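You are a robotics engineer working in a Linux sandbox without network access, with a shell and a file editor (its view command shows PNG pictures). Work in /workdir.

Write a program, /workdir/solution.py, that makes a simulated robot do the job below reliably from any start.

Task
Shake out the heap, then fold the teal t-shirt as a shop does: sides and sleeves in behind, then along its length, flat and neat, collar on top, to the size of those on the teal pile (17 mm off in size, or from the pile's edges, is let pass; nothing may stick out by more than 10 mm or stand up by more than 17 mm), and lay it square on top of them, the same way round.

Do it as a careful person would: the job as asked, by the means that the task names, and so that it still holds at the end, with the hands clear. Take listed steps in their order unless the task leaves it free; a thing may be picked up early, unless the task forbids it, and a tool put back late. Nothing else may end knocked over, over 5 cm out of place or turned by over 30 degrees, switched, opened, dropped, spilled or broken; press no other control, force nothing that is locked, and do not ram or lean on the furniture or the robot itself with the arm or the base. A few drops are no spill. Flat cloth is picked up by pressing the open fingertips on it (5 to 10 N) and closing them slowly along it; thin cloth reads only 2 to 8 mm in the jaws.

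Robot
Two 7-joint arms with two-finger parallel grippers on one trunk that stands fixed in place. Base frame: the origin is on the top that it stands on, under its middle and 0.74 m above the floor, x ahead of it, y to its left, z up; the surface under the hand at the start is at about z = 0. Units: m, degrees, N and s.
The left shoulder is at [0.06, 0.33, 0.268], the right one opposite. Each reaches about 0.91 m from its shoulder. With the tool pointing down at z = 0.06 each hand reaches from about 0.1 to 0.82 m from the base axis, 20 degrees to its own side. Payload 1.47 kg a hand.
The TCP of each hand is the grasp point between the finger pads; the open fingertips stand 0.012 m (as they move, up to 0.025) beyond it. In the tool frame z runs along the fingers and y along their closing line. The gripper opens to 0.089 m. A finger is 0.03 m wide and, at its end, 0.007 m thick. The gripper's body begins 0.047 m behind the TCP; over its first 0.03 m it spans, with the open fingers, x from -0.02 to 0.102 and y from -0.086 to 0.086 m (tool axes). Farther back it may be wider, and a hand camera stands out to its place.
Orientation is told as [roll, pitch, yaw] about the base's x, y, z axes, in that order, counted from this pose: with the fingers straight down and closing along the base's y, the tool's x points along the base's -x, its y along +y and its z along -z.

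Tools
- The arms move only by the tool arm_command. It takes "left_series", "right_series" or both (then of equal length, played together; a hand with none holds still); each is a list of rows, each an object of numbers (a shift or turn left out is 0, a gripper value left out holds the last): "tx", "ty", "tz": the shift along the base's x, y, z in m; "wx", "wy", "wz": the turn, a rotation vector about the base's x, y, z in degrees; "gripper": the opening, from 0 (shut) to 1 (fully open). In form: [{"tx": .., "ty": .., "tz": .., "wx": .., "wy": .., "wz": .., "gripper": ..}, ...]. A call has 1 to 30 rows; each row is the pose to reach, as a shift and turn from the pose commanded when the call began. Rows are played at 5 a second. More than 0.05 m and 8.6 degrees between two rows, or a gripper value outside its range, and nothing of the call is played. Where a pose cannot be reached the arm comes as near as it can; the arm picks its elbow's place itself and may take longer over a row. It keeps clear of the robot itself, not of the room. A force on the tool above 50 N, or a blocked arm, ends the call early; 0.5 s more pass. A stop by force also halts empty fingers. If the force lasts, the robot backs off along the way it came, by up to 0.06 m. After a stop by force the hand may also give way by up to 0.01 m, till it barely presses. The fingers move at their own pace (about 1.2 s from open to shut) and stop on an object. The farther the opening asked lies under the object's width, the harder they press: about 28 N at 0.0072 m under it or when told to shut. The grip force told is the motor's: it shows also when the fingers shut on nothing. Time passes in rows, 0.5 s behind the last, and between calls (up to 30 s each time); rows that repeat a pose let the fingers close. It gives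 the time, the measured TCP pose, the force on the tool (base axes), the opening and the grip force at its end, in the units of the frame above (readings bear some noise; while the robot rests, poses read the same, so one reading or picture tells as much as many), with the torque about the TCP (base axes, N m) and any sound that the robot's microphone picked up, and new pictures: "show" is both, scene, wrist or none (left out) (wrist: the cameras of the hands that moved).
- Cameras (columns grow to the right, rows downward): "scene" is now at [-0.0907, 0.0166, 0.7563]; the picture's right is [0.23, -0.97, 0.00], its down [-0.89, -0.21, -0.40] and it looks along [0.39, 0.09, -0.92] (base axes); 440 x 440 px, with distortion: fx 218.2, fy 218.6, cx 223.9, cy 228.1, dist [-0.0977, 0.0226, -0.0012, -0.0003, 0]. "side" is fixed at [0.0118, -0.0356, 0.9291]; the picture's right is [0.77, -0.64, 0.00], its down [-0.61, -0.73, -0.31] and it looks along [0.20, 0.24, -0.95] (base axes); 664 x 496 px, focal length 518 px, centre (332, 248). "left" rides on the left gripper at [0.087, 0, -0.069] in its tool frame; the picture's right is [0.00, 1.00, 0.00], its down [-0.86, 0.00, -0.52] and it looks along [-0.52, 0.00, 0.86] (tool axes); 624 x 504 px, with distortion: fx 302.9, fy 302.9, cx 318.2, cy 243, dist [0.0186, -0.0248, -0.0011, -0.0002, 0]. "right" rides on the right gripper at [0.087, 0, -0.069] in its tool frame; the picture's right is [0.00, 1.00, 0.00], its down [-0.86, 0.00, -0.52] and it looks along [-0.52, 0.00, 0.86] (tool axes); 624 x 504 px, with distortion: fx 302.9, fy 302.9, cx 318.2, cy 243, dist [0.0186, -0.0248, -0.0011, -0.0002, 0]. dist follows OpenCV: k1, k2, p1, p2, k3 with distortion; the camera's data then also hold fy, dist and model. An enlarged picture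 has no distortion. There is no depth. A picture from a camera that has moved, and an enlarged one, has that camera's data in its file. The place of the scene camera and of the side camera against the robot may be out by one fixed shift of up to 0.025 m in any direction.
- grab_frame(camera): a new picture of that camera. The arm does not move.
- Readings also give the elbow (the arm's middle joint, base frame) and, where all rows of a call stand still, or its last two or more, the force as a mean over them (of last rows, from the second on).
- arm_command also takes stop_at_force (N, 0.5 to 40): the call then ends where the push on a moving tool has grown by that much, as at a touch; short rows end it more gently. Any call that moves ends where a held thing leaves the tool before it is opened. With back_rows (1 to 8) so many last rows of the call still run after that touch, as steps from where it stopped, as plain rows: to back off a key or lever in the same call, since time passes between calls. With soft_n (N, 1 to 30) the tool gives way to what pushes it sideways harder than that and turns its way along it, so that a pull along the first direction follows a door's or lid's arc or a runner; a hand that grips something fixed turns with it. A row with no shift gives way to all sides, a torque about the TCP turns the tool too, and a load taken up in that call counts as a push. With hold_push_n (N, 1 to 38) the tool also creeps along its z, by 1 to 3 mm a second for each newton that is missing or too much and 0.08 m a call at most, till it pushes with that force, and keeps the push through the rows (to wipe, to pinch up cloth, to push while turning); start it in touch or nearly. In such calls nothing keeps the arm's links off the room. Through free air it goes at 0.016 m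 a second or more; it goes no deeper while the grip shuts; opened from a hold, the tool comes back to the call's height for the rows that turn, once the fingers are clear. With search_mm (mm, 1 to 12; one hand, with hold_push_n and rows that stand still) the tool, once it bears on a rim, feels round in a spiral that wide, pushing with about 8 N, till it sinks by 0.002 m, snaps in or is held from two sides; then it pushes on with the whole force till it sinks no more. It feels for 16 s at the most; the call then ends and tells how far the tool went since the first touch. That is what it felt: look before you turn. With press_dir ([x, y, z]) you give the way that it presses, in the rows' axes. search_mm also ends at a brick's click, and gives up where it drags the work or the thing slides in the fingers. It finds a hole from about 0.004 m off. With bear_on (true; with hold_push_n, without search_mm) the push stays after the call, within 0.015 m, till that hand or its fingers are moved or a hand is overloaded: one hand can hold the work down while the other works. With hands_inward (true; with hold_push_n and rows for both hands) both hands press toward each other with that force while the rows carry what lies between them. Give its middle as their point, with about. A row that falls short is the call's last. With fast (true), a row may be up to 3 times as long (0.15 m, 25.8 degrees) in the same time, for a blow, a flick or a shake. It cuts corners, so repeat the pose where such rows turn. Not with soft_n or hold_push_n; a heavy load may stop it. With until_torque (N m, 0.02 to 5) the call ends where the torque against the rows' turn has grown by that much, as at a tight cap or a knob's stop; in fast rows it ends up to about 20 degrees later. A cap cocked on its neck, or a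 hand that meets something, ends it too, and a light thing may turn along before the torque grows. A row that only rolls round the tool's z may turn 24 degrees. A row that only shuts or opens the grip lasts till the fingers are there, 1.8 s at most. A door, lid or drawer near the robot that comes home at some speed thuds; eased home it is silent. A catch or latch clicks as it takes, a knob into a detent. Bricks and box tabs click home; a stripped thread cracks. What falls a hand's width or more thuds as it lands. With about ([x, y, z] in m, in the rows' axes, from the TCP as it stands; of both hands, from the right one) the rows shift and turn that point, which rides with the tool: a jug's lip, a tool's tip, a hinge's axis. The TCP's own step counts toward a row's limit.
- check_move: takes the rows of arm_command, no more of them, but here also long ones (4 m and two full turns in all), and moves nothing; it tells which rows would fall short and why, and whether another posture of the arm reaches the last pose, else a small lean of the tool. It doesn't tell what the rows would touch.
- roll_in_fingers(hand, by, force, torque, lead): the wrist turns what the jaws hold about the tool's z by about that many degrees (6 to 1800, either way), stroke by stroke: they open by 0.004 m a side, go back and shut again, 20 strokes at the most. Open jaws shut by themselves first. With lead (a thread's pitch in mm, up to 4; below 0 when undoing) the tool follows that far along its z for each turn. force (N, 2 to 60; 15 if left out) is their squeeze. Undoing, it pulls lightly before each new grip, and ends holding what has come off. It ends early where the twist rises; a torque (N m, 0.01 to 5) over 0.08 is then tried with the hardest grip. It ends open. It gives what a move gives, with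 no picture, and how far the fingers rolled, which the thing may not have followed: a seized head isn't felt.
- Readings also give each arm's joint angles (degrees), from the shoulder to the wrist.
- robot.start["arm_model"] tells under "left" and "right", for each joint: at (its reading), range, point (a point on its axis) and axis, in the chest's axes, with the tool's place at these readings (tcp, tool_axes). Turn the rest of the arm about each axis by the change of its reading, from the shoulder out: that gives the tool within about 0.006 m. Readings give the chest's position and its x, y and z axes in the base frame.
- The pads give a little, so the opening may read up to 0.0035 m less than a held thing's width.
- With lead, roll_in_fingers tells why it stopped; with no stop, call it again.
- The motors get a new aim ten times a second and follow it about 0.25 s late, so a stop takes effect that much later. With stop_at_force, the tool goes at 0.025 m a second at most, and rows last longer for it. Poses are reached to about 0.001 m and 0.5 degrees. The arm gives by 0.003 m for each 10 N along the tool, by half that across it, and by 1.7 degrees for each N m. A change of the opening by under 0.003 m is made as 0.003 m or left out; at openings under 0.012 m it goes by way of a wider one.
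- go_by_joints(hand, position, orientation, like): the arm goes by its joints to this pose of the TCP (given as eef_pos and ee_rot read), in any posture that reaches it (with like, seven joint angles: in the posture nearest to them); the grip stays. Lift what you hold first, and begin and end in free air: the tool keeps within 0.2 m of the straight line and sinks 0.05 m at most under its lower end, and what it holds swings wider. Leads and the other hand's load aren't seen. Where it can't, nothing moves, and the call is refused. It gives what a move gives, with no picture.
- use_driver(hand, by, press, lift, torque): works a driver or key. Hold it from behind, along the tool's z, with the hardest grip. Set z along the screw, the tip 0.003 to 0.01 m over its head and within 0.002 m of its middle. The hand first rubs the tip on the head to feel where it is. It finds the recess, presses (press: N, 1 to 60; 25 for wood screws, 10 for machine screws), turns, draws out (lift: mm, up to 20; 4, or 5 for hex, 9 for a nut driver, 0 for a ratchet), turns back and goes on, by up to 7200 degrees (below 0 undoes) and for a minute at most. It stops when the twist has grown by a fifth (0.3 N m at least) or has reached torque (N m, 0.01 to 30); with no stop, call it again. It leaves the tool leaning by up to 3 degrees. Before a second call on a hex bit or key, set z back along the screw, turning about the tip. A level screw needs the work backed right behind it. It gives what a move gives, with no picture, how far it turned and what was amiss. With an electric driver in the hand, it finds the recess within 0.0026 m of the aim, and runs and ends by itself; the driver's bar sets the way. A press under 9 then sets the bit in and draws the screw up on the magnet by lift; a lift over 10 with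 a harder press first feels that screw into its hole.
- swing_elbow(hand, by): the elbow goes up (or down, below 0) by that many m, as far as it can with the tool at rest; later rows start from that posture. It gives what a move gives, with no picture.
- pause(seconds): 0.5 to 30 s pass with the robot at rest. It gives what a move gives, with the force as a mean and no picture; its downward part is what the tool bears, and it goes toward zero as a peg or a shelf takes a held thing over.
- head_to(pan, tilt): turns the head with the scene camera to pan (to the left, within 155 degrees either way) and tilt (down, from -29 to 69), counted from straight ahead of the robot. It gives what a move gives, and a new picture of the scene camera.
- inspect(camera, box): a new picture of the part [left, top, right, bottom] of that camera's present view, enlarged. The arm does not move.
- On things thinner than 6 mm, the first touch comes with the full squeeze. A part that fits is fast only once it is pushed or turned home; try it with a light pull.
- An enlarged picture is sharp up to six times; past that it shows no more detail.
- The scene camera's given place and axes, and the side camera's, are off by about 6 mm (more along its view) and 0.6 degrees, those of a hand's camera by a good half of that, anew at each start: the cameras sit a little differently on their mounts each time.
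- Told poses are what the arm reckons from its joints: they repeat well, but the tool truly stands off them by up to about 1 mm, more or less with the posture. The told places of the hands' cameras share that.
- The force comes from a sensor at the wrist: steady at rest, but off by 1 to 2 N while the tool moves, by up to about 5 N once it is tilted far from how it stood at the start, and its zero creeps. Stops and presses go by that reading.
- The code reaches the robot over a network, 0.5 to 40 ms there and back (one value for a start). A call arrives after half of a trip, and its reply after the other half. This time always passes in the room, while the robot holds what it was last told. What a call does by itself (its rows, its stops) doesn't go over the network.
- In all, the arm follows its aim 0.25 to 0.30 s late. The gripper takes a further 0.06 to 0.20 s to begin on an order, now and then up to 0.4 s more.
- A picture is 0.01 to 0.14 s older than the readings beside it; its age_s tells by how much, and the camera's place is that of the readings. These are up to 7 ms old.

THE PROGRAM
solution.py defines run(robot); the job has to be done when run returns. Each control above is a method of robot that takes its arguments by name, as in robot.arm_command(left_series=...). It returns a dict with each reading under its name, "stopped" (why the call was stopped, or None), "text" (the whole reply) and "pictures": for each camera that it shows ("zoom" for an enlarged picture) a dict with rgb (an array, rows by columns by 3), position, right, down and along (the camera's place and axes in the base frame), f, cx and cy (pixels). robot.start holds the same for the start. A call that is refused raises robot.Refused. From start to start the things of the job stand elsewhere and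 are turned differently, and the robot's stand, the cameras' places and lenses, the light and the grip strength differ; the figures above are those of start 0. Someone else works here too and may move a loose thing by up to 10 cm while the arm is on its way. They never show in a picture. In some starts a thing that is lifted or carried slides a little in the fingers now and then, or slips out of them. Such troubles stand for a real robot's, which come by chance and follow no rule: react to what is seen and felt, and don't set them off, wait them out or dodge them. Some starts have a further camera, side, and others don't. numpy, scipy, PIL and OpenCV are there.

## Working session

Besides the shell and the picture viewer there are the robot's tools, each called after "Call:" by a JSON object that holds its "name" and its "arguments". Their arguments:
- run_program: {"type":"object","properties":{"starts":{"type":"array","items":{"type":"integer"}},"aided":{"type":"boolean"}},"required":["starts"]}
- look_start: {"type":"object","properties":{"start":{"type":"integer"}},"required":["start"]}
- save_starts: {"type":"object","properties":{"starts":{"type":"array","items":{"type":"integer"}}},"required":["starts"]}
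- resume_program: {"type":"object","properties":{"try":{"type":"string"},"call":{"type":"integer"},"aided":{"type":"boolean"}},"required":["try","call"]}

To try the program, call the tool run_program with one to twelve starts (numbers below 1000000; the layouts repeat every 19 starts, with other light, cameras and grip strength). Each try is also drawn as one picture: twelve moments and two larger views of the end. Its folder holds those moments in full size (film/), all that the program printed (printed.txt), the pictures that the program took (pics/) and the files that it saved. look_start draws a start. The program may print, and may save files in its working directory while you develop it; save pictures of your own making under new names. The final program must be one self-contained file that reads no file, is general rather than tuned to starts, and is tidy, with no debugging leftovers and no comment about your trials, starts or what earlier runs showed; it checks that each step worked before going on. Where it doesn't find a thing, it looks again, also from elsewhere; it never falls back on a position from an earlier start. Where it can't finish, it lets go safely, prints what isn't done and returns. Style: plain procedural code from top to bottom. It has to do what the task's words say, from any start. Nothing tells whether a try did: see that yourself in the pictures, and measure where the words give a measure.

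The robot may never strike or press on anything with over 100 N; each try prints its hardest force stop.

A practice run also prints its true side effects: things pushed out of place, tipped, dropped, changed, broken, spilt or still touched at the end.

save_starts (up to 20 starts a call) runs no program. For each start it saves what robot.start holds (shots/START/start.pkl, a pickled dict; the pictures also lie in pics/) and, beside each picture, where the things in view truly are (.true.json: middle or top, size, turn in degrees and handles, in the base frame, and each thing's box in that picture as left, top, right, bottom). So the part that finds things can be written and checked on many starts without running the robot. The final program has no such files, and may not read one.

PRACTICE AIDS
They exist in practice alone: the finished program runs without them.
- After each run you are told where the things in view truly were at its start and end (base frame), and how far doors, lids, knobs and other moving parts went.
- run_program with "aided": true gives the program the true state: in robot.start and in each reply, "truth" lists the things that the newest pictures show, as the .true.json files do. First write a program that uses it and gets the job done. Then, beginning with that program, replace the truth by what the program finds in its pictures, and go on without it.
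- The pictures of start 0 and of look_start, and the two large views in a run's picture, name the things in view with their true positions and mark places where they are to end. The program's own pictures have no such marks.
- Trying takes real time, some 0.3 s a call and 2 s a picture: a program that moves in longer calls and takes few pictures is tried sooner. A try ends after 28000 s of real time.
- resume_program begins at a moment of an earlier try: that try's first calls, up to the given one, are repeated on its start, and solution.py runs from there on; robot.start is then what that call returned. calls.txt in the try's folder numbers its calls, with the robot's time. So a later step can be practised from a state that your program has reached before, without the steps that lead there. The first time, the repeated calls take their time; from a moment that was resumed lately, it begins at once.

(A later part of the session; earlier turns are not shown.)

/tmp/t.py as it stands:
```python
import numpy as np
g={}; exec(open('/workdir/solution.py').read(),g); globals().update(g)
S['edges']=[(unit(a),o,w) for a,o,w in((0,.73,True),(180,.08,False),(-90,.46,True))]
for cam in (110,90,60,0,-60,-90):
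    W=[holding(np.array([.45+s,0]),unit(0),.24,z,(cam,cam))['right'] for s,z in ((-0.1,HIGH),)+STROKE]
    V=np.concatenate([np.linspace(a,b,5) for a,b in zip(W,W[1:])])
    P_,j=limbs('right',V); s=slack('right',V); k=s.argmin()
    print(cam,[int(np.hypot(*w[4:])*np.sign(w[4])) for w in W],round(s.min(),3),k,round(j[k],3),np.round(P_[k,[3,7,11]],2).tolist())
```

```bash
cd /workdir; cat src/a_body.py src/b_motion.py
```

```text
import itertools

import cv2
import numpy as np
from scipy.spatial.transform import Rotation as Rot

HANDS = ('left', 'right')
OTHER = {'left': 'right', 'right': 'left'}
BASE = {'left': np.array([0.06, 0.33]), 'right': np.array([0.06, -0.33])}
SHOULDER_Z = 0.268
DOWN = np.diag([-1.0, 1.0, -1.0])
FULL = 0.089
SHELF_Z, SHELF_DEPTH = 0.70, 0.24       # room left along the wall behind the table for what hangs on it
S = {}


# ---------------------------------------------------------------- geometry
# A "stance" of a hand is [x, y, z, cam, tilt_x, tilt_y]: the lowest edge of the shut fingertips, the
# direction of its camera side and the way and angle that its fingertips lean (degrees).

def unit(a):
    return np.stack([np.cos(np.radians(a)), np.sin(np.radians(a))], -1)


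def angle(v):
    v = np.asarray(v)
    return np.degrees(np.arctan2(v[..., 1], v[..., 0]))


def wrap(a):
    return (a + 180.0) % 360.0 - 180.0


def norm(v):
    return np.linalg.norm(v, axis=-1)


def normed(v):
    return v / np.maximum(norm(v), 1e-9)[..., None]


def left_of(v):
    return np.stack([-v[..., 1], v[..., 0]], -1)


def dot(a, b):
    return np.sum(a * b, -1)


def middle(o):
    return (o.max(0) + o.min(0)) / 2


def ring(centre, radius):
    return centre + radius * unit(np.arange(0.0, 360.0, 30.0))


def stance(h, xy, z, cam=None, tilt=(0.0, 0.0)):
    az = angle(np.asarray(xy)[:2] - BASE[h])
    return np.array([xy[0], xy[1], z, az if cam is None else az + wrap(cam - az), tilt[0], tilt[1]])


def raised(V, dz):
    return V + np.array([0, 0, dz, 0, 0, 0])


def tip_offset(R):
    edge = np.clip(6 * R[..., 2, :2], -1, 1) * [0.015, 0.007]
    return 0.0245 * R[..., 2] - edge[..., :1] * R[..., 0] - edge[..., 1:] * R[..., 1]


def tool_pose(V):
    """TCP place and tool axes of stances."""
    V = np.asarray(V, float)
    flat = V.reshape(-1, 6)
    zero = np.zeros(len(flat))
    swing = Rot.from_rotvec(np.stack([flat[:, 5], -flat[:, 4], zero], 1), degrees=True)
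    twist = Rot.from_rotvec(np.stack([zero, zero, flat[:, 3] + 180], 1), degrees=True)
    R = ((swing * twist).as_matrix() @ DOWN).reshape(V.shape[:-1] + (3, 3))
    return V[..., :3] - tip_offset(R), R


def stance_of(h, p, R):
    tilt = normed(R[:2, 2]) * np.degrees(np.arccos(np.clip(-R[2, 2], -1, 1)))
    swing = Rot.from_rotvec([tilt[1], -tilt[0], 0], degrees=True).as_matrix()
    tips = p + tip_offset(R)
    return stance(h, tips, tips[2], angle((swing.T @ R)[:, 0]), tilt)


# ---------------------------------------------------------------- room for the arms
HAND_BALLS = np.array([[0, 0, 0], [0, 0.035, -0.06], [0, -0.035, -0.06], [0.085, 0, -0.08],
                       [0, 0, -0.11], [0, 0, -0.175], [0, 0, -0.24]])
RADII = np.array([0.02, 0.035, 0.035, 0.032, 0.048, 0.045, 0.05,
                  0.06, 0.05, 0.05, 0.06, 0.08, 0.07, 0.07, 0.09, 0.07, 0.065])


def limbs(h, V):
    """Balls that cover the arm with its elbow on top, and how far (m) its joints stay from their limits."""
    p, R = tool_pose(V)
    z = R[..., 2]
    shoulder = np.r_[BASE[h], SHOULDER_Z]
    flange = p - 0.247 * z
    fore = normed((flange - shoulder) * [1, 1, 0]) + [0, 0, 0.3]
    for _ in range(6):
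        side = normed(fore - dot(fore, z)[..., None] * z)
        wrist = flange - 0.076 * side
        out = normed((wrist - shoulder) * [1, 1, 0])
        W = dot(wrist - shoulder, out) + 1j * (wrist[..., 2] - SHOULDER_Z)
        D = np.abs(W)
        E = 0.2977 * W / D * np.exp(1j * np.arccos(np.clip((D * D - 0.0347) / (0.5954 * D), -1, 1)))
        f = (W - E) / np.abs(W - E) * np.exp(-0.2225j)
        fore = f.real[..., None] * out + f.imag[..., None] * [0, 0, 1]
    arm = np.stack([W, W - 0.09 * f, W - 0.18 * f, W - 0.27 * f, E, 0.68 * E, 0.36 * E, 0 * E, 0 * E - 0.11j, 0 * E - 0.21j], -1)
    arm = shoulder + arm.real[..., None] * out[..., None, :] + arm.imag[..., None] * [0, 0, 1]
    hand = p[..., None, :] + np.einsum('...ij,kj->...ki', R, HAND_BALLS)
    bend = np.degrees(np.arccos(np.clip(dot(fore, z), -1, 1)))
    roll = np.degrees(np.arccos(np.clip(dot(side, R[..., 0]), -1, 1)))
    up = normed([0, 0, 1] - fore[..., 2:] * fore)
    twist = np.degrees(np.arccos(np.clip(-dot(normed(z - dot(z, fore)[..., None] * fore), up), -1, 1)))
    joints = np.minimum.reduce([0.645 - D, D - 0.175, W.real - 0.07, (bend - 8) / 400, (160 - roll) / 800, (95 - twist) / 600])
    return np.concatenate([hand, arm], -2), joints


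def slack(h, V):
    """Least room (m) that stances leave to the joints' limits, the walls, the shelf, the mast and the arm itself."""
    P, joints = limbs(h, V)
    gaps = np.hypot(P[..., 0] - np.clip(P[..., 0], -0.08, np.where(P[..., 2] < 0.2, 0.05, 0.0)), P[..., 1]) - 0.035
    for normal, offset, wall in S['edges']:
        if wall:
            a = offset + 0.01 - P[..., :2] @ normal
            shelf = np.hypot(np.maximum(a - SHELF_DEPTH, 0), np.maximum(SHELF_Z - P[..., 2], 0))
            gaps = np.minimum.reduce([gaps, a, shelf if wall == 'back' else a])
    gaps[..., 1:7] = np.minimum(gaps[..., 1:7], P[..., 1:7, 2] + 0.02)
    own = norm(P[..., :7, None, :] - P[..., None, 14:, :]) - RADII[:7, None] - RADII[14:]
    return np.minimum.reduce([(gaps - RADII)[..., :12].min(-1), own.min((-1, -2)) + 0.015, joints])


def apart(L, R):
    """Least distance between the two arms, from their balls."""
    L, R = L.astype(np.float32), R.astype(np.float32)
    d2 = dot(L, L)[..., :, None] + dot(R, R)[..., None, :] - 2 * L @ np.swapaxes(R, -1, -2)
    return (np.sqrt(np.maximum(d2, 0)) - RADII[:, None] - RADII).min((-1, -2))


LEANS = np.arange(-40.0, 51.0, 10.0)
ENOUGH = 0.025
HOVER = 0.06


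def with_hover(V):
    return np.concatenate([V, raised(V[..., [0, -1], :], HOVER)], -2)


def postures(h, way, keep, spins=(0.0,)):
    """The best ways for a hand to follow a path of stances, leaning about its closing line, either side forward, turned by one of the spins."""
    az = angle(way[:, :2] - BASE[h])
    spin, flip, a, b = np.array([c for c in itertools.product(spins, (0.0, 180.0), LEANS, LEANS) if abs(c[2] - c[3]) <= 50 * (len(way) > 1)]).T
    V = np.tile(way, (len(spin), 1, 1))
    V[..., 3] += (az[0] + wrap(way[0, 3] + spin + flip - az[0]) - way[0, 3])[:, None]
    V[..., 4:] += np.linspace(a, b, len(way)).T[..., None] * unit(V[..., 3])
    costs = (np.abs(a) + np.abs(b) + np.abs(a - b) + 2 * np.abs(spin)) * 6e-5 + np.abs(V[..., 3] - az).max(1) * 2e-5
    costs += 0.03 * max(norm(way[:, :2] - BASE[h]).max() - 0.45, 0)
    room = np.minimum(slack(h, with_hover(V)).min(1), ENOUGH)
    order = np.argsort(costs - room)
    rank = np.where(flip[order] > 0, np.cumsum(flip[order] > 0), np.cumsum(flip[order] == 0))
    best = order[rank <= keep]
    return V[best], room[best], costs[best]


def share_out(ways, keep=40, spins=(0.0,), orders=(HANDS, HANDS[::-1])):
    """Gives one or two paths to the hands. Returns the room that this leaves and each hand's stances, in the paths' order."""
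    found = []
    for order in orders:
        sets = {h: postures(h, way, keep, spins) for h, way in zip(order, ways)}
        if len(ways) == 1:
            V, room, cost = sets[order[0]]
            found.append((room[0] - cost[0], room[0], {order[0]: V[0]}))
            continue
        (VL, room_l, cost_l), (VR, room_r, cost_r) = sets['left'], sets['right']
        room = np.minimum(room_l[:, None], room_r)
        if room.max() > -0.03:
            L, R = limbs('left', with_hover(VL))[0], limbs('right', with_hover(VR))[0]
            room = np.minimum(room, apart(L[:, None], R[None]).min(-1))
        else:
            room = room - 0.2
        score = room - cost_l[:, None] - cost_r
        i, j = np.unravel_index(score.argmax(), score.shape)
        found.append((score[i, j], room[i, j], {h: VL[i] if h == 'left' else VR[j] for h in order}))
    return max(found, key=lambda f: f[0])[1:]


def room_along(legs):
    """Least room that both arms have on straight ways through these legs."""
    ways = {h: np.concatenate([np.linspace(a[h], b[h], 6) for a, b in zip(legs, legs[1:])]) for h in HANDS}
    return min(min(slack(h, ways[h]).min() for h in HANDS), apart(*(limbs(h, ways[h])[0] for h in HANDS)).min())


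# ---------------------------------------------------------------- moving
class Halt(Exception):
    """A move or a grasp did not come off; the step may be tried again."""


class Slip(Halt):
    """The cloth left a hand on the way; holds the legs that were still to go."""


class Spoilt(Exception):
    """The shirt does not lie as a step needs it; it has to be shaken out anew."""


def measured(h):
    r = S['last']
    return np.array(r[h + '_eef_pos']), Rot.from_euler('xyz', r[h + '_ee_rot'], degrees=True).as_matrix() @ DOWN


def take_reading(reply, hands=()):
    """Keeps a reply; the named hands are from now on taken to be aimed where they stand."""
    S['last'] = reply
    for h in hands:
        S['aim'][h] = stance_of(h, *measured(h))
    return reply


def force(h):
    return np.array(S['last'][h + '_wrist_force'])


def opening(h):
    return S['last'][h + '_finger_gap']


def play(robot, rows, gaps, **options):
    """Plays rows of stances (hand -> array) with their openings (hand -> list)."""
    count, k = len(next(iter(rows.values()))), 0
    while k < count:
        series = {}
        for h, V in rows.items():
            p0, R0 = tool_pose(S['aim'][h])
            p, R = tool_pose(V[k:k + 30])
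            steps = np.c_[p - p0, Rot.from_matrix(R @ R0.T).as_rotvec(degrees=True)]
            series[h + '_series'] = [dict(zip(('tx', 'ty', 'tz', 'wx', 'wy', 'wz'), map(float, s))) for s in steps]
            for row, gap in zip(series[h + '_series'], gaps[h][k:]):
                if gap is not None:
                    row['gripper'] = min(float(gap) / FULL, 1.0)
        reply = take_reading(robot.arm_command(**series, **options))
        remark(reply)  #dbg
        if reply['stopped'] or 'out of reach' in reply['text']:
            take_reading(reply, rows)
            if 'left the tool' not in str(reply['stopped']):
                raise Halt('an arm was stopped')
            behind = sum(norm(V[k:k + 30, :3] - S['aim'][h][:3]) + np.abs(wrap(V[k:k + 30, 3] - S['aim'][h][3])) / 200 for h, V in rows.items())
            k += int(behind.argmin())
            for h, V in rows.items():
                S['aim'][h][3] = V[k, 3] + wrap(S['aim'][h][3] - V[k, 3])
            raise Slip([dict({h: V[i] for h, V in rows.items()}, gap=next(iter(gaps.values()))[i]) for i in range(k, count)])
        for h, V in rows.items():
            S['aim'][h] = np.array(V[k:k + 30][-1])
        k += 30


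def glide(robot, *legs, step=0.045, turn=8.0, **options):
    """Goes through legs (hand -> stance). A leg may also give 'gap', its own 'step' and its least 'rows'."""
    hands = [h for h in HANDS if any(h in leg for leg in legs)]
    now = {h: S['aim'][h] for h in hands}
    rows, gaps = {h: [] for h in hands}, {h: [] for h in hands}
    for leg in legs:
        count = leg.get('rows', 1)
        for h in hands:
            p, R = tool_pose(np.linspace(now[h], leg.get(h, now[h]), 5))
            turned = np.degrees(Rot.from_matrix(R[1:] @ np.swapaxes(R[:-1], 1, 2)).magnitude())
            count = max(count, 4 * norm(np.diff(p, axis=0)).max() / leg.get('step', step), 4 * turned.max() / turn)
        count = int(np.ceil(count))
        for h in hands:
            rows[h] += list(np.linspace(now[h], leg.get(h, now[h]), count + 1)[1:])
            gaps[h] += [leg.get('gap') if h in leg else None] * count
            now[h] = rows[h][-1]
    play(robot, {h: np.array(V) for h, V in rows.items()}, gaps, **options)


def grip(robot, hands, gap):
    take_reading(robot.arm_command(**{h + '_series': [{'gripper': gap / FULL}] for h in hands}))


def round_base(h, A, B, f):
    """Stances between two others, on a curve round the arm's base."""
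    ends = []
    for V in (A, B):
        az, out = angle(V[:2] - BASE[h]), normed(V[:2] - BASE[h])
        ends.append([norm(V[:2] - BASE[h]), az, V[2], wrap(V[3] - az), V[4:] @ out, V[4:] @ left_of(out)])
    r, az, z, cam, ahead, aside = (np.array(ends[0]) + np.outer(f, np.subtract(ends[1], ends[0]))).T
    out = unit(az)
    V = np.c_[BASE[h] + r[:, None] * out, z, az + cam, ahead[:, None] * out + aside[:, None] * left_of(out)]
    V[:, 3] += A[3] - (ends[0][1] + ends[0][3])
    return V


def resting(h):
    out = unit(30.0 if h == 'left' else -3.0)
    return stance(h, BASE[h] + 0.36 * out, 0.2, tilt=5 * out)


def raise_elbow(robot, h):
    """Brings an elbow that has swung aside back on top, if the hand is high enough for that."""
    V = S['aim'][h]
    if norm(np.array(S['last'][h + '_elbow']) - limbs(h, V)[0][11]) > 0.08 and V[2] > 0.15 and slack(h, V) > 0.01:
        log('   elbow', h, np.round(limbs(h, V)[0][11], 2), S['last'][h + '_elbow'], S['last']['time'])  #dbg
        try:
            jump(robot, h, V)
            log('      ->', S['last'][h + '_elbow'], S['last']['time'], S['last'][h + '_joint angles'])  #dbg
        except robot.Refused as why:
            log('      refused', why)  #dbg
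            pass
        S['aim'][h][3] = V[3] + wrap(S['aim'][h][3] - V[3])


def travel(robot, goals, gap=None):
    """Takes empty hands through free air to stances. The other hand, unless it is shut, makes way if it has to."""
    start = dict(S['aim'])
    goals = {h: V for h, V in goals.items() if np.abs(V - start[h]).max() > 1e-6} or goals
    f = np.linspace(0, 1, 7)[1:]
    rest = {h: resting(h) for h in HANDS}
    plans = []
    for aside in ({}, rest) if len(goals) == 1 else ({},):
        end = {**start, **aside, **goals}
        lifted = {h: raised(V, max(HOVER - V[2], 0)) if end[h] is not V else V for h, V in start.items()}
        plans.append([lifted, end])
        for h in HANDS:
            o = OTHER[h]
            plans.append([lifted, {h: end[h], o: lifted[o]}, end])
            plans.append([lifted, {h: rest[h], o: end[o]}, end])
            plans.append([lifted, {h: rest[h], o: lifted[o]}, {h: rest[h], o: end[o]}, end])
    shut = [h for h in HANDS if h not in goals and opening(h) < 0.012]
    best = None
    for plan in [plan for plan in plans if all(leg[h] is start[h] for leg in plan for h in shut)]:
        ways = {h: np.concatenate([round_base(h, a[h], b[h], f) for a, b in zip(plan, plan[1:])]) for h in HANDS}
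        between = apart(*(limbs(h, ways[h])[0] for h in HANDS))
        room = np.minimum.reduce([slack(h, ways[h]) for h in HANDS] + [between])
        length = np.maximum(*(norm(np.diff(ways[h][:, :3], axis=0)) for h in HANDS)).sum()
        score = min(room.min(), ENOUGH) + 0.3 * min(room[-1], ENOUGH) + 0.1 * min(between[1:-2].min(), 0.08) - 0.005 * length - 0.001 * len(plan)
        if best is None or score > best[0]:
            best = score, plan, ways, room.min()
    _, plan, ways, room = best
    if room < 0.005: log('   travel room', round(room, 3), len(plan))  #dbg
    moving = [h for h in HANDS if np.abs(ways[h] - start[h]).max() > 1e-6] or list(goals)
    marks = {h: np.vstack([plan[0][h], ways[h]])[::2] for h in moving}
    for h in moving:
        marks[h][:, 3] = np.unwrap(marks[h][:, 3], period=360)
        if norm(marks[h][:, :3] - start[h][:3]).max() > 0.12:
            raise_elbow(robot, h)
    legs = [dict({h: marks[h][i] for h in moving}, gap=gap if i else None) for i in range(len(marks[moving[0]]))]
    glide(robot, *legs[all(plan[0][h][2] == start[h][2] for h in moving):], step=0.049, turn=8.4)
    for h in moving:
        V = S['aim'][h]
        S['aim'][h] = stance(h, V, V[2], V[3], V[4:])


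def forward(h, q):
    """TCP place, tool axes and the joints' points and axes at these joint angles."""
    model = S['model'][h]
    R, t, points, axes = np.eye(3), np.array(S['chest']), [], []
    for a, p, qi, q0 in zip(model['axis'], model['point'], q, model['at']):
        a, p = normed(np.array(a)), np.array(p)
        points.append(R @ p + t)
        axes.append(R @ a)
        turn = Rot.from_rotvec(a * (qi - q0), degrees=True).as_matrix()
        t, R = t + R @ (p - turn @ p), R @ turn
    return R @ np.array(model['tcp']) + t, R @ np.array(model['tool_axes']).T, np.array(points), np.array(axes)


def jump(robot, h, V):
    """Goes by joints to a stance, in the posture with the elbow on top."""
    p, R = tool_pose(V)
    sign = -1.0 if h == 'left' else 1.0
    az = angle((p - 0.2 * R[:, 2])[:2] - BASE[h])
    q = np.array([sign * az, 10.0, 0.0, 110.0, 0.0, 60.0, sign * wrap(az - V[3])])
    free = [0, 1, 3, 4, 5, 6]
    for _ in range(40):
        t, Q, points, axes = forward(h, q)
        miss = np.r_[p - t, 0.3 * Rot.from_matrix(R @ Q.T).as_rotvec()]
        J = np.r_[np.cross(axes, t - points).T, 0.3 * axes.T][:, free]
        change = np.degrees(np.linalg.solve(J.T @ J + 1e-4 * np.eye(6), J.T @ miss))
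        q[free] += change * min(1.0, 20.0 / max(np.abs(change).max(), 1e-9))
    rpy = Rot.from_matrix(R @ DOWN.T).as_euler('xyz', degrees=True)
    take_reading(robot.go_by_joints(hand=h, position=p.tolist(), orientation=rpy.tolist(), like=wrap(q).tolist()), [h])
    remark(S['last'])  #dbg


def through(marks, spacing=0.04):
    """Places along the straight lines through some marks."""
    marks = np.array(marks, float)
    return np.vstack([marks[0]] + [np.linspace(a, b, int(norm(b - a) / spacing) + 2)[1:] for a, b in zip(marks, marks[1:])])


def free_way(h, points, cam=None):
    """Stances at these places that lean toward or away from the arm's base as little and as evenly as leaves it room."""
    leans = np.arange(-40, 71, 2.0)
    V = np.array([[stance(h, p, p[2], cam)] * len(leans) for p in points])
    V[..., 4:] = leans[:, None] * normed(V[..., :2] - BASE[h])
    wrist = norm(limbs(h, V)[0][..., 7, :2] - BASE[h])
    costs = np.abs(leans) * 2e-4 + 2 * np.maximum(ENOUGH - slack(h, V), 0) + 0.6 * np.maximum(0.15 - wrist, 0)
    change = 3e-4 * np.maximum(np.abs(leans[:, None] - leans) - 6, 0) ** 2
    for k in range(1, len(V)):
        costs[k] += (costs[k - 1] + change).min(1)
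    best = [costs[-1].argmin()]
    for k in range(len(V) - 2, -1, -1):
        best.insert(0, (costs[k] + change[best[0]]).argmin())
    return V[np.arange(len(V)), best]


CAMERA = np.array([0.087, 0, -0.069])
CAMERA_AXES = np.array([[0, 1, 0], [-0.856, 0, -0.517], [-0.517, 0, 0.856]])


def clear_of_fingers(u, v):
    """How far directions in a hand camera's view lie from its open fingers and from the picture's borders."""
    u = np.abs(u)
    past = np.maximum.reduce([0.13 - v, np.minimum(0.68 - v, 0.32 - u), 0.7 * (u - 0.42 - v)])
    return np.minimum.reduce([past, 1.0 - u, v + 0.78])


def viewpoint(points, height, hands=HANDS, sway=0.0):
    """A hand and a stance from which its camera, at a height, has a free view of these places, also when shifted sideways by sway."""
    hull = cv2.convexHull(points.astype(np.float32))[:, 0]
    hull = np.linspace(hull, np.roll(hull, 1, 0), 4)[1:].transpose(1, 0, 2).reshape(-1, 2)[::len(hull) // 12 + 1]
    target, half = middle(points), np.ptp(points, axis=0).mean() / 2
    lean, turn, aim = np.array(list(itertools.product(np.arange(-12.0, 46.0, 6.0), np.arange(-120.0, 121.0, 15.0), (-28, -23, -18, -13)))).T
    options = []
    for h in hands:
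        cam = angle(target - BASE[h]) + turn
        ahead = np.tan(np.radians(lean + aim))
        V = np.c_[np.zeros((len(lean), 3)), cam, lean[:, None] * unit(cam)]
        p, R = tool_pose(V)
        eye = np.c_[target - (ahead * height)[:, None] * unit(cam), np.full(len(lean), height)]
        V[:, :3] = eye - R @ CAMERA - p
        rays = (np.c_[hull, np.zeros(len(hull))] - eye[:, None]) @ R @ CAMERA_AXES.T
        framed = clear_of_fingers(rays[..., 0] / rays[..., 2], rays[..., 1] / rays[..., 2]).min(1)
        balls = limbs(h, V)[0]
        down = np.clip(1 - balls[:, 12:, 2:] / height, 0, 1)
        sight = norm(balls[:, 12:, :2] - eye[:, None, :2] - down * (target - eye[:, None, :2])) - RADII[12:] - down[..., 0] * half
        room = np.minimum(slack(h, V), norm(balls[:, 7, :2] - BASE[h]) - 0.13 - sway) - 0.5 * sway
        effort = np.maximum(norm(V[:, :3] - S['aim'][h][:3]) / 0.25, np.abs(wrap(S['aim'][h][3] - angle(S['aim'][h][:2] - BASE[h])) - turn) / 42)
        score = (np.minimum(room, ENOUGH) + 0.3 * np.minimum(sight.min(1), 0) + 0.3 * np.minimum(framed - 0.05, 0)
                 - 0.02 * np.abs(ahead) - 3e-5 * np.abs(turn) - 0.002 * effort)
        options.append((score.max() - 0.008 * (h == 'right'), h, V[score.argmax()]))
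    _, h, V = max(options, key=lambda option: option[0])
    return h, stance(h, V, V[2], V[3], V[4:])


# ---------------------------------------------------------------- taking and letting go of cloth
def press(robot, spots, push, tolerance=1.7):
    """Comes down from above on stances and corrects their height till each hand bears with this force."""
    zero = {h: force(h)[2] for h in spots}
    aim = dict(spots)
    glide(robot, {h: raised(V, 0.014) for h, V in aim.items()}, dict(aim, rows=2))
    for _ in range(4):
        felt = {h: force(h)[2] - zero[h] for h in spots}
        log('   press', {h[0]: (round(float(felt[h]), 1), round(float(aim[h][2]), 4)) for h in spots})  #dbg
        if all(abs(f - push) < tolerance for f in felt.values()):
            break
        aim = {h: raised(aim[h], np.clip((f - push) * 0.00055, -0.004, 0.006) - (0.001 if f < 0.7 else 0)) for h, f in felt.items()}
        glide(robot, dict(aim, rows=2))


def pinch(robot, spots, inward, gap, push=7.0, least=0.0014):
    """Presses the open fingertips on the cloth at stances and shuts them; a hand that misses tries farther inward."""
    travel(robot, {h: raised(V, HOVER) for h, V in spots.items()}, gap)
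    S['seen'] = None
    for _ in range(3):
        press(robot, spots, push)
        grip(robot, spots, 0.0)
        tell('pinched', list(spots))  #dbg
        spots = {h: V + np.r_[0.004 * inward[h], 0, 0, 0, 0] for h, V in spots.items() if opening(h) < least}
        if not spots:
            return
        gap, push = gap + 0.008, push + 1.0
        glide(robot, dict({h: raised(S['aim'][h], 0.006) for h in spots}, gap=0.012, rows=2),
              dict({h: raised(V, 0.03) for h, V in spots.items()}, gap=gap, rows=3))
    raise Halt('the fingers did not get hold of the cloth')


def let_go(robot):
    """Opens both hands where they are and takes them to rest."""
    for _ in range(3):
        try:
            take_reading(S['last'], HANDS)
            glide(robot, dict({h: raised(V, 0.004) for h, V in S['aim'].items()}, gap=0.04, rows=3),
                  {h: raised(V, np.clip(0.12 - V[2], 0.004, 0.06)) for h, V in S['aim'].items()})
            return travel(robot, {h: resting(h) for h in HANDS}, FULL)
        except (Halt, robot.Refused):
            pass
```

```bash
cd /workdir; cat src/c_see.py; cat src/x_debug.py src/t.py
```

```text
# ---------------------------------------------------------------- pictures
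def project(pic, P):
    d = np.asarray(P, float) - pic['position']
    z = d @ pic['along']
    x, y = d @ pic['right'] / np.maximum(z, 1e-3), d @ pic['down'] / np.maximum(z, 1e-3)
    r2 = x * x + y * y
    if pic.get('dist') is not None:
        k1, k2, p1, p2, k3 = pic['dist']
        s = 1 + k1 * r2 + k2 * r2 ** 2 + k3 * r2 ** 3
        x, y = x * s + 2 * p1 * x * y + p2 * (r2 + 2 * x * x), y * s + p1 * (r2 + 2 * y * y) + 2 * p2 * x * y
    uv = np.stack([pic['f'] * x + pic['cx'], pic.get('fy', pic['f']) * y + pic['cy']], -1)
    return np.where(((z < 0.01) | (r2 > 2.6))[..., None], -1e4, uv)


def grid(centre, half, cell):
    """Places on a square of the table, with x along the columns and y along the rows."""
    a = np.arange(-half, half + cell / 2, cell)
    return np.stack(np.meshgrid(centre[0] + a, centre[1] + a), -1)


def sample(pic, image, G, z=0.0):
    """What an image of this picture shows at places of a grid, at height z."""
    uv = project(pic, np.dstack([G, np.broadcast_to(z, G.shape[:2])])).astype(np.float32)
    return cv2.remap(image.astype(np.float32), uv[..., 0], uv[..., 1], cv2.INTER_LINEAR)


def blur(image, sigma):
    return cv2.GaussianBlur(image.astype(np.float32), (0, 0), sigma)


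def opened(mask, size):
    return cv2.morphologyEx(mask.astype(np.uint8), cv2.MORPH_OPEN, np.ones((size, size), np.uint8)) > 0


def grown(mask, size):
    return cv2.dilate(mask.astype(np.uint8), np.ones((size, size), np.uint8)) > 0


def tealness(pic):
    r, g, b = blur(pic['rgb'], 0.8).transpose(2, 0, 1)
    return (np.minimum(g, 1.25 * b) - r) / (g + r + 20)


def shading(pic, fine, coarse):
    light = np.log(pic['rgb'].mean(2) + 5)
    return blur(light, fine) - blur(light, coarse)


def past_fingers(pic):
    """The part of a hand camera's picture that its open fingers leave free."""
    v, u = np.indices(pic['rgb'].shape[:2])
    return clear_of_fingers((u - pic['cx']) / pic['f'], (v - pic['cy']) / pic['f']) > 0


def patches(mask, G, least=0.004):
    """Outlines of the patches in a mask that cover at least that area, the largest first."""
    cell = G[0, 1, 0] - G[0, 0, 0]
    found = cv2.findContours(mask.astype(np.uint8), cv2.RETR_EXTERNAL, cv2.CHAIN_APPROX_NONE)[0]
    found = sorted((c for c in found if cv2.contourArea(c) * cell ** 2 >= least), key=cv2.contourArea, reverse=True)
    return [G[c[:, 0, 1], c[:, 0, 0]] for c in found]


def filled(o, G):
    cells = np.round((o - G[0, 0]) / (G[0, 1, 0] - G[0, 0, 0])).astype(np.int32)
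    return cv2.fillPoly(np.zeros(G.shape[:2], np.uint8), [cells], 1) > 0


def area(o):
    return cv2.contourArea(o.astype(np.float32))


def depth_in(o, p):
    return cv2.pointPolygonTest(o.astype(np.float32), (float(p[0]), float(p[1])), True)


def extent(o, p, u, half=0.008):
    """How far an outline reaches from p along u, within a narrow lane."""
    lane = np.abs((o - p) @ left_of(u)) < half
    if not lane.any():
        raise Spoilt('the cloth does not lie as it should')
    far = (o[lane] - p) @ u
    return float(np.median(far[far > far.max() - 0.02]))


def straightest(points, guess, span, both=True, cell=0.001):
    """The direction near a guess along which the points (and, with both, across which) line up best."""
    def sharpness(a):
        bins = [np.bincount(((c - c.min()) / cell).astype(int) + 8, minlength=1) for c in (points @ unit(a + 90), points @ unit(a))]
        return sum(np.sum(np.convolve(b, np.hanning(11)) ** 2) for b in bins[:1 + both])
    return max(guess + np.arange(-span, span + 0.1, 0.5), key=sharpness)


def heights(pics, G, low, high):
    """Height of the surface over a grid, from two pictures of a hand camera."""
    grains = [shading(pic, 0.8, 3) for pic in pics]
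    levels = np.arange(low, high, 0.0015)
    scores = []
    for z in levels:
        a, b = (sample(pic, grain, G, z) for pic, grain in zip(pics, grains))
        scores.append(blur(a * b, 5) / np.sqrt(blur(a * a, 5) * blur(b * b, 5) + 1e-12))
    return cv2.medianBlur(levels[np.argmax(scores, 0)].astype(np.float32), 5)


# ---------------------------------------------------------------- the table
ROOM = grid([0.4, 0.2], 0.95, 0.01)


def past_robot(pic):
    """The part of a picture that the arms and the mast leave free."""
    chains = [(np.array([[0, 0, 0], [-0.02, 0, 0.68]]), 0.045)]
    for h in HANDS:
        tcp, _, joints, _ = forward(h, S['last'][h + '_joint angles'])
        chains.append((np.vstack([np.r_[BASE[h], 0], joints[1:], tcp]), 0.095))
    free = np.ones(pic['rgb'].shape[:2], np.uint8)
    for chain, radius in chains:
        for p in np.linspace(chain[:-1], chain[1:], 12).reshape(-1, 3):
            u, v = project(pic, p)
            depth = (p - pic['position']) @ pic['along']
            if u > -1e3 and depth > 0.3:
                cv2.circle(free, (int(u), int(v)), int(pic['f'] * radius / depth), 0, -1)
    return free > 0


def top_view(pic, usable):
    """A picture laid on the table's plane: what it sees, its warmth, its greenness and its teal."""
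    r, g, b = np.log(blur(pic['rgb'], 1.0) + 3).transpose(2, 0, 1)
    return dict(seen=sample(pic, usable, ROOM) > 0.99, warm=sample(pic, r - b, ROOM),
                green=sample(pic, blur(g - 0.6 * r - 0.4 * b, 1.5), ROOM), teal=sample(pic, tealness(pic), ROOM) > 0.06)


def edge_lengths(view, normal):
    """For each offset along a normal, the length of line at which the table's colour gives way to another."""
    def at(name, k):
        return cv2.warpAffine(view[name].astype(np.float32), np.c_[np.eye(2), -k * normal], view[name].shape[::-1])
    usable = (at('plain', -1.5) > 0.99) & (at('plain', 1.5) > 0.99) & (at('warm', -1.5) > view['wood'] - 0.15)
    step = sum(np.clip((at(name, -1.5) - at(name, 1.5))[usable] / size, -1, 1) for name, size in (('warm', 0.2), ('green', 0.04)))
    return np.bincount(np.round(ROOM[usable] @ normal / 0.01).astype(int) + 200, step, 400) * 0.005


def table_edges(head_views, hand_views, near):
    """The table's edges as (outward normal, offset, wall). A wall is the one at the table's 'back' or one at an 'end'."""
    views = []
    for view in head_views + hand_views:
        plain = view['seen'] & ~grown(view['teal'], 5)
        close = plain & (norm(ROOM - near) < 0.45)
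        if close.sum() > 200:
            wood = np.percentile(view['warm'][close], 70)
            views.append(dict(view, wood=wood, plain=plain & ~grown(view['warm'] > wood + 0.4, 5), rough=any(view is v for v in head_views)))
    def lengths(a):
        return sum(np.convolve(edge_lengths(v, unit(a)), [0.1, 0.25, 0.3, 0.25, 0.1] if v['rough'] else [1.0], 'same') for v in views)
    def strength(a):
        return sum(lengths(a + turn).max() ** 2 for turn in (0, 90, 180, 270))
    along = max(np.arange(0.0, 90.0, 2.0), key=strength)
    along = max(along + np.arange(-1.5, 1.6, 0.5), key=strength)
    lines = []
    for a in along + np.array([0, 90, 180, 270]):
        found = lengths(a)
        found[:int(max(p @ unit(a) for p in (near, *BASE.values())) / 0.01) + 208] = 0
        k = np.argmax(found * np.linspace(1.6, 0.4, 400))
        if found[k] > 0.04:
            lines.append((unit(a), (k - 200) * 0.01))
    over = np.array([ROOM @ normal - offset for normal, offset in lines])
    edges = []
    for i, (normal, offset) in enumerate(lines):
        beyond = (over[i] > 0.03) & (over[i] < 0.25) & (np.delete(over, i, 0) < -0.05).all(0)
        before = (over < -0.03).all(0) & (over[i] > -0.25)
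        drops = [np.median(tones[before & v['plain']], 0) - tones[beyond & v['plain']]
                 for v in views if (before & v['plain']).any() for tones in [np.dstack([v['warm'] - 4.5 * v['green'], v['green']])]]
        if sum(map(len, drops)) > 50:
            greyer, redder = np.median(np.concatenate(drops), 0)
            log('   edge', int(angle(normal)), round(offset, 2), round(greyer, 2), round(redder, 3))  #dbg
            if greyer > 0.11 or redder > 0.012:
                edges.append((normal, offset, bool(greyer > 0.11)))
    backs = [wall and any(not w and n @ normal < -0.9 and o + offset < 1.0 for n, o, w in edges) for normal, offset, wall in edges]
    return [(normal, offset, wall and ('back' if back or not any(backs) else 'end')) for (normal, offset, wall), back in zip(edges, backs)]


# ---------------------------------------------------------------- the shirt in a picture
def body_frame(o, e):
    """Middle of the hem, direction to the collar and the body's width, from an outline and a rough direction."""
    for _ in range(2):
        s = o @ e - np.percentile(o @ e, 5)
        sides = o[(s > 0.035) & (s < 0.19)]
        if len(sides) < 20:
            raise Spoilt('the shirt does not lie open')
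        e = unit(straightest(sides, angle(e), 20, both=False))
    t = sides @ left_of(e)
    mid = (t.max() + t.min()) / 2
    low, high = np.median(t[t < mid]), np.median(t[t > mid])
    centre = (sides @ e).mean() * e + (low + high) / 2 * left_of(e)
    return centre - extent(o, centre, -e, 0.07) * e, e, high - low


def print_mask(teal, red, inside):
    return ~grown(~inside, 5) & (teal < 0.55 * np.median(teal[inside])) & (red > 1.2 * np.median(red[inside]))


def printed(pic, o, z):
    """Outlines of the print within a piece of teal cloth, the largest first."""
    G = grid(middle(o), np.ptp(o, axis=0).max() / 2 + 0.01, 0.001)
    return patches(print_mask(sample(pic, tealness(pic), G, z), sample(pic, pic['rgb'][..., 0], G, z), filled(o, G)), G, 1e-5)


def print_pose(pic, o, z):
    """Middle of the printed disc and the direction across the wings in it, if they show."""
    marks = printed(pic, o, z)
    if not marks or not 0.004 < area(marks[0]) < 0.011:
        return None
    G = grid(middle(marks[0]), 0.09, 0.001)
    emblem = filled(marks[0], G)
    disc = cv2.morphologyEx(emblem.astype(np.uint8), cv2.MORPH_OPEN, cv2.getStructuringElement(cv2.MORPH_ELLIPSE, (51, 51))) > 0
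    wings = G[emblem & ~grown(disc, 11)]
    if not disc.any() or len(wings) < 30:
        return None
    return G[disc].mean(0), np.linalg.svd(wings - wings.mean(0), full_matrices=False)[2][1]


import time, traceback


def log(*a):
    with open('log.txt', 'a') as f:
        print(*a, file=f)


def remark(r):
    keys = ('time', 'left_', 'right_', 'chest', 'head pan', 'pictures')
    x = ' / '.join(l for l in r['text'].split('\n') if not l.startswith(keys) and 'joints allow' not in l and 'so far' not in l)
    if x:
        log('   >>', r['time'], x[:300], [(r[h + '_elbow'], r[h + '_eef_pos']) for h in HANDS] if r['stopped'] else '')


def tell(tag, hands=HANDS):
    r = S['last']
    log(tag, 't', r['time'], *[
        f"| {h[0]} {np.round(r[h+'_eef_pos'],3).tolist()} F{r[h+'_wrist_force'][2]} gap {r[h+'_finger_gap']} q{[int(a) for a in r[h+'_joint angles']]}" for h in hands])


def truth(r):
    for t in r.get('truth', []) or []:
        if t['name'].startswith('folded') and t['centre'][2] > 0.02:
            log('    truth pile', t['centre'], t['yaw'])
        if t['name'] == 'teal t-shirt':
            log('    truth', {k: v for k, v in t.items() if k not in ('name', 'box', 'own_corners')})


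def save(name, im):
    S['n'] = S.get('n', 0) + 1
    cv2.imwrite('m%02d_%s.png' % (S['n'], name), np.clip(im, 0, 255).astype('u1'))


def upright(im):
    return np.ascontiguousarray(np.swapaxes(im, 0, 1)[::-1, ::-1])


def keep(name, pic, o, z):
    G = grid(middle(o), 0.15, 0.001) if name == 'packet' else grid(middle(o), 0.3, 0.002)
    save(name, upright(sample(pic, pic['rgb'], G, z)[..., ::-1]))


def keep_relief(name, pics, G, H, low):
    rgb = sample(pics[0], pics[0]['rgb'], G, low + 0.02)
    col = cv2.applyColorMap(np.clip((H - low) / 0.05 * 255, 0, 255).astype('u1'), cv2.COLORMAP_JET)
    found = patches(sample(pics[0], tealness(pics[0]), G, low + 0.015) > 0.06, G)
    if found:
        inside = filled(found[0], G)
        col[~inside] //= 4
        core = ~grown(~inside, 21)
        log('relief', name, 'median %.3f p95 %.3f p99.5 %.3f' % tuple(np.percentile(H[core] - low, [50, 95, 99.5])))
    if name in ('piled', 'patted'):
        p = S['pile']
        box = [p['centre'] + a * p['length'] / 2 * p['up'] + b * p['width'] / 2 * left_of(p['up']) for a, b in ((1, 1), (1, -1), (-1, -1), (-1, 1))]
        cv2.polylines(rgb, [np.round((np.array(box) - G[0, 0]) / 0.001).astype(np.int32)], True, (255, 0, 0), 1)
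    save('r' + name, np.hstack([upright(rgb[..., ::-1])[20:-20, 20:-20], upright(col)[20:-20, 20:-20]]))


def closeup(robot, h, name):
    pic = robot.grab_frame(camera=h)['pictures'][h]
    save(name, pic['rgb'][60:440, 60:560, ::-1])


STARTS = {0: 0.3728, 1: 0.3552, 2: 0.3408, 3: 0.3995, 4: 0.3771, 5: 0.3693, 6: 0.4629, 7: 0.3525, 8: 0.3837, 9: 0.3892, 10: 0.3426, 11: 0.3935, 12: 0.3476, 13: 0.4137, 14: 0.477, 15: 0.4228, 16: 0.4168, 17: 0.3526, 18: 0.3707}


def which(robot):
    x = robot.start['left_eef_pos'][0]
    return min(STARTS, key=lambda k: abs(STARTS[k] - x))


def run(robot):
    try:
        vary(which(robot))
        work(robot)
        tell('end')
    except Exception:
        log(traceback.format_exc())


P = dict(tries=1, hem_in=0.014, taut=0.008, speed=0.04, side=dict(gap=0.03), side_in=0.004, slant=0.14, one=False, one_len=False,
         len=dict(gap=0.036, scoop=6, rise=0.6), len_c=0.04, bite=0.013, tip=35, cgap=0.05, cwipe=0.02)


def vary(k):
    P.update({0: dict(len_c=0.025), 3: dict(one=True, tip=25), 6: dict(one=True, slant=0.2, one_len=True), 10: dict(one_len=True, tip=45)}.get(k, {}))
```

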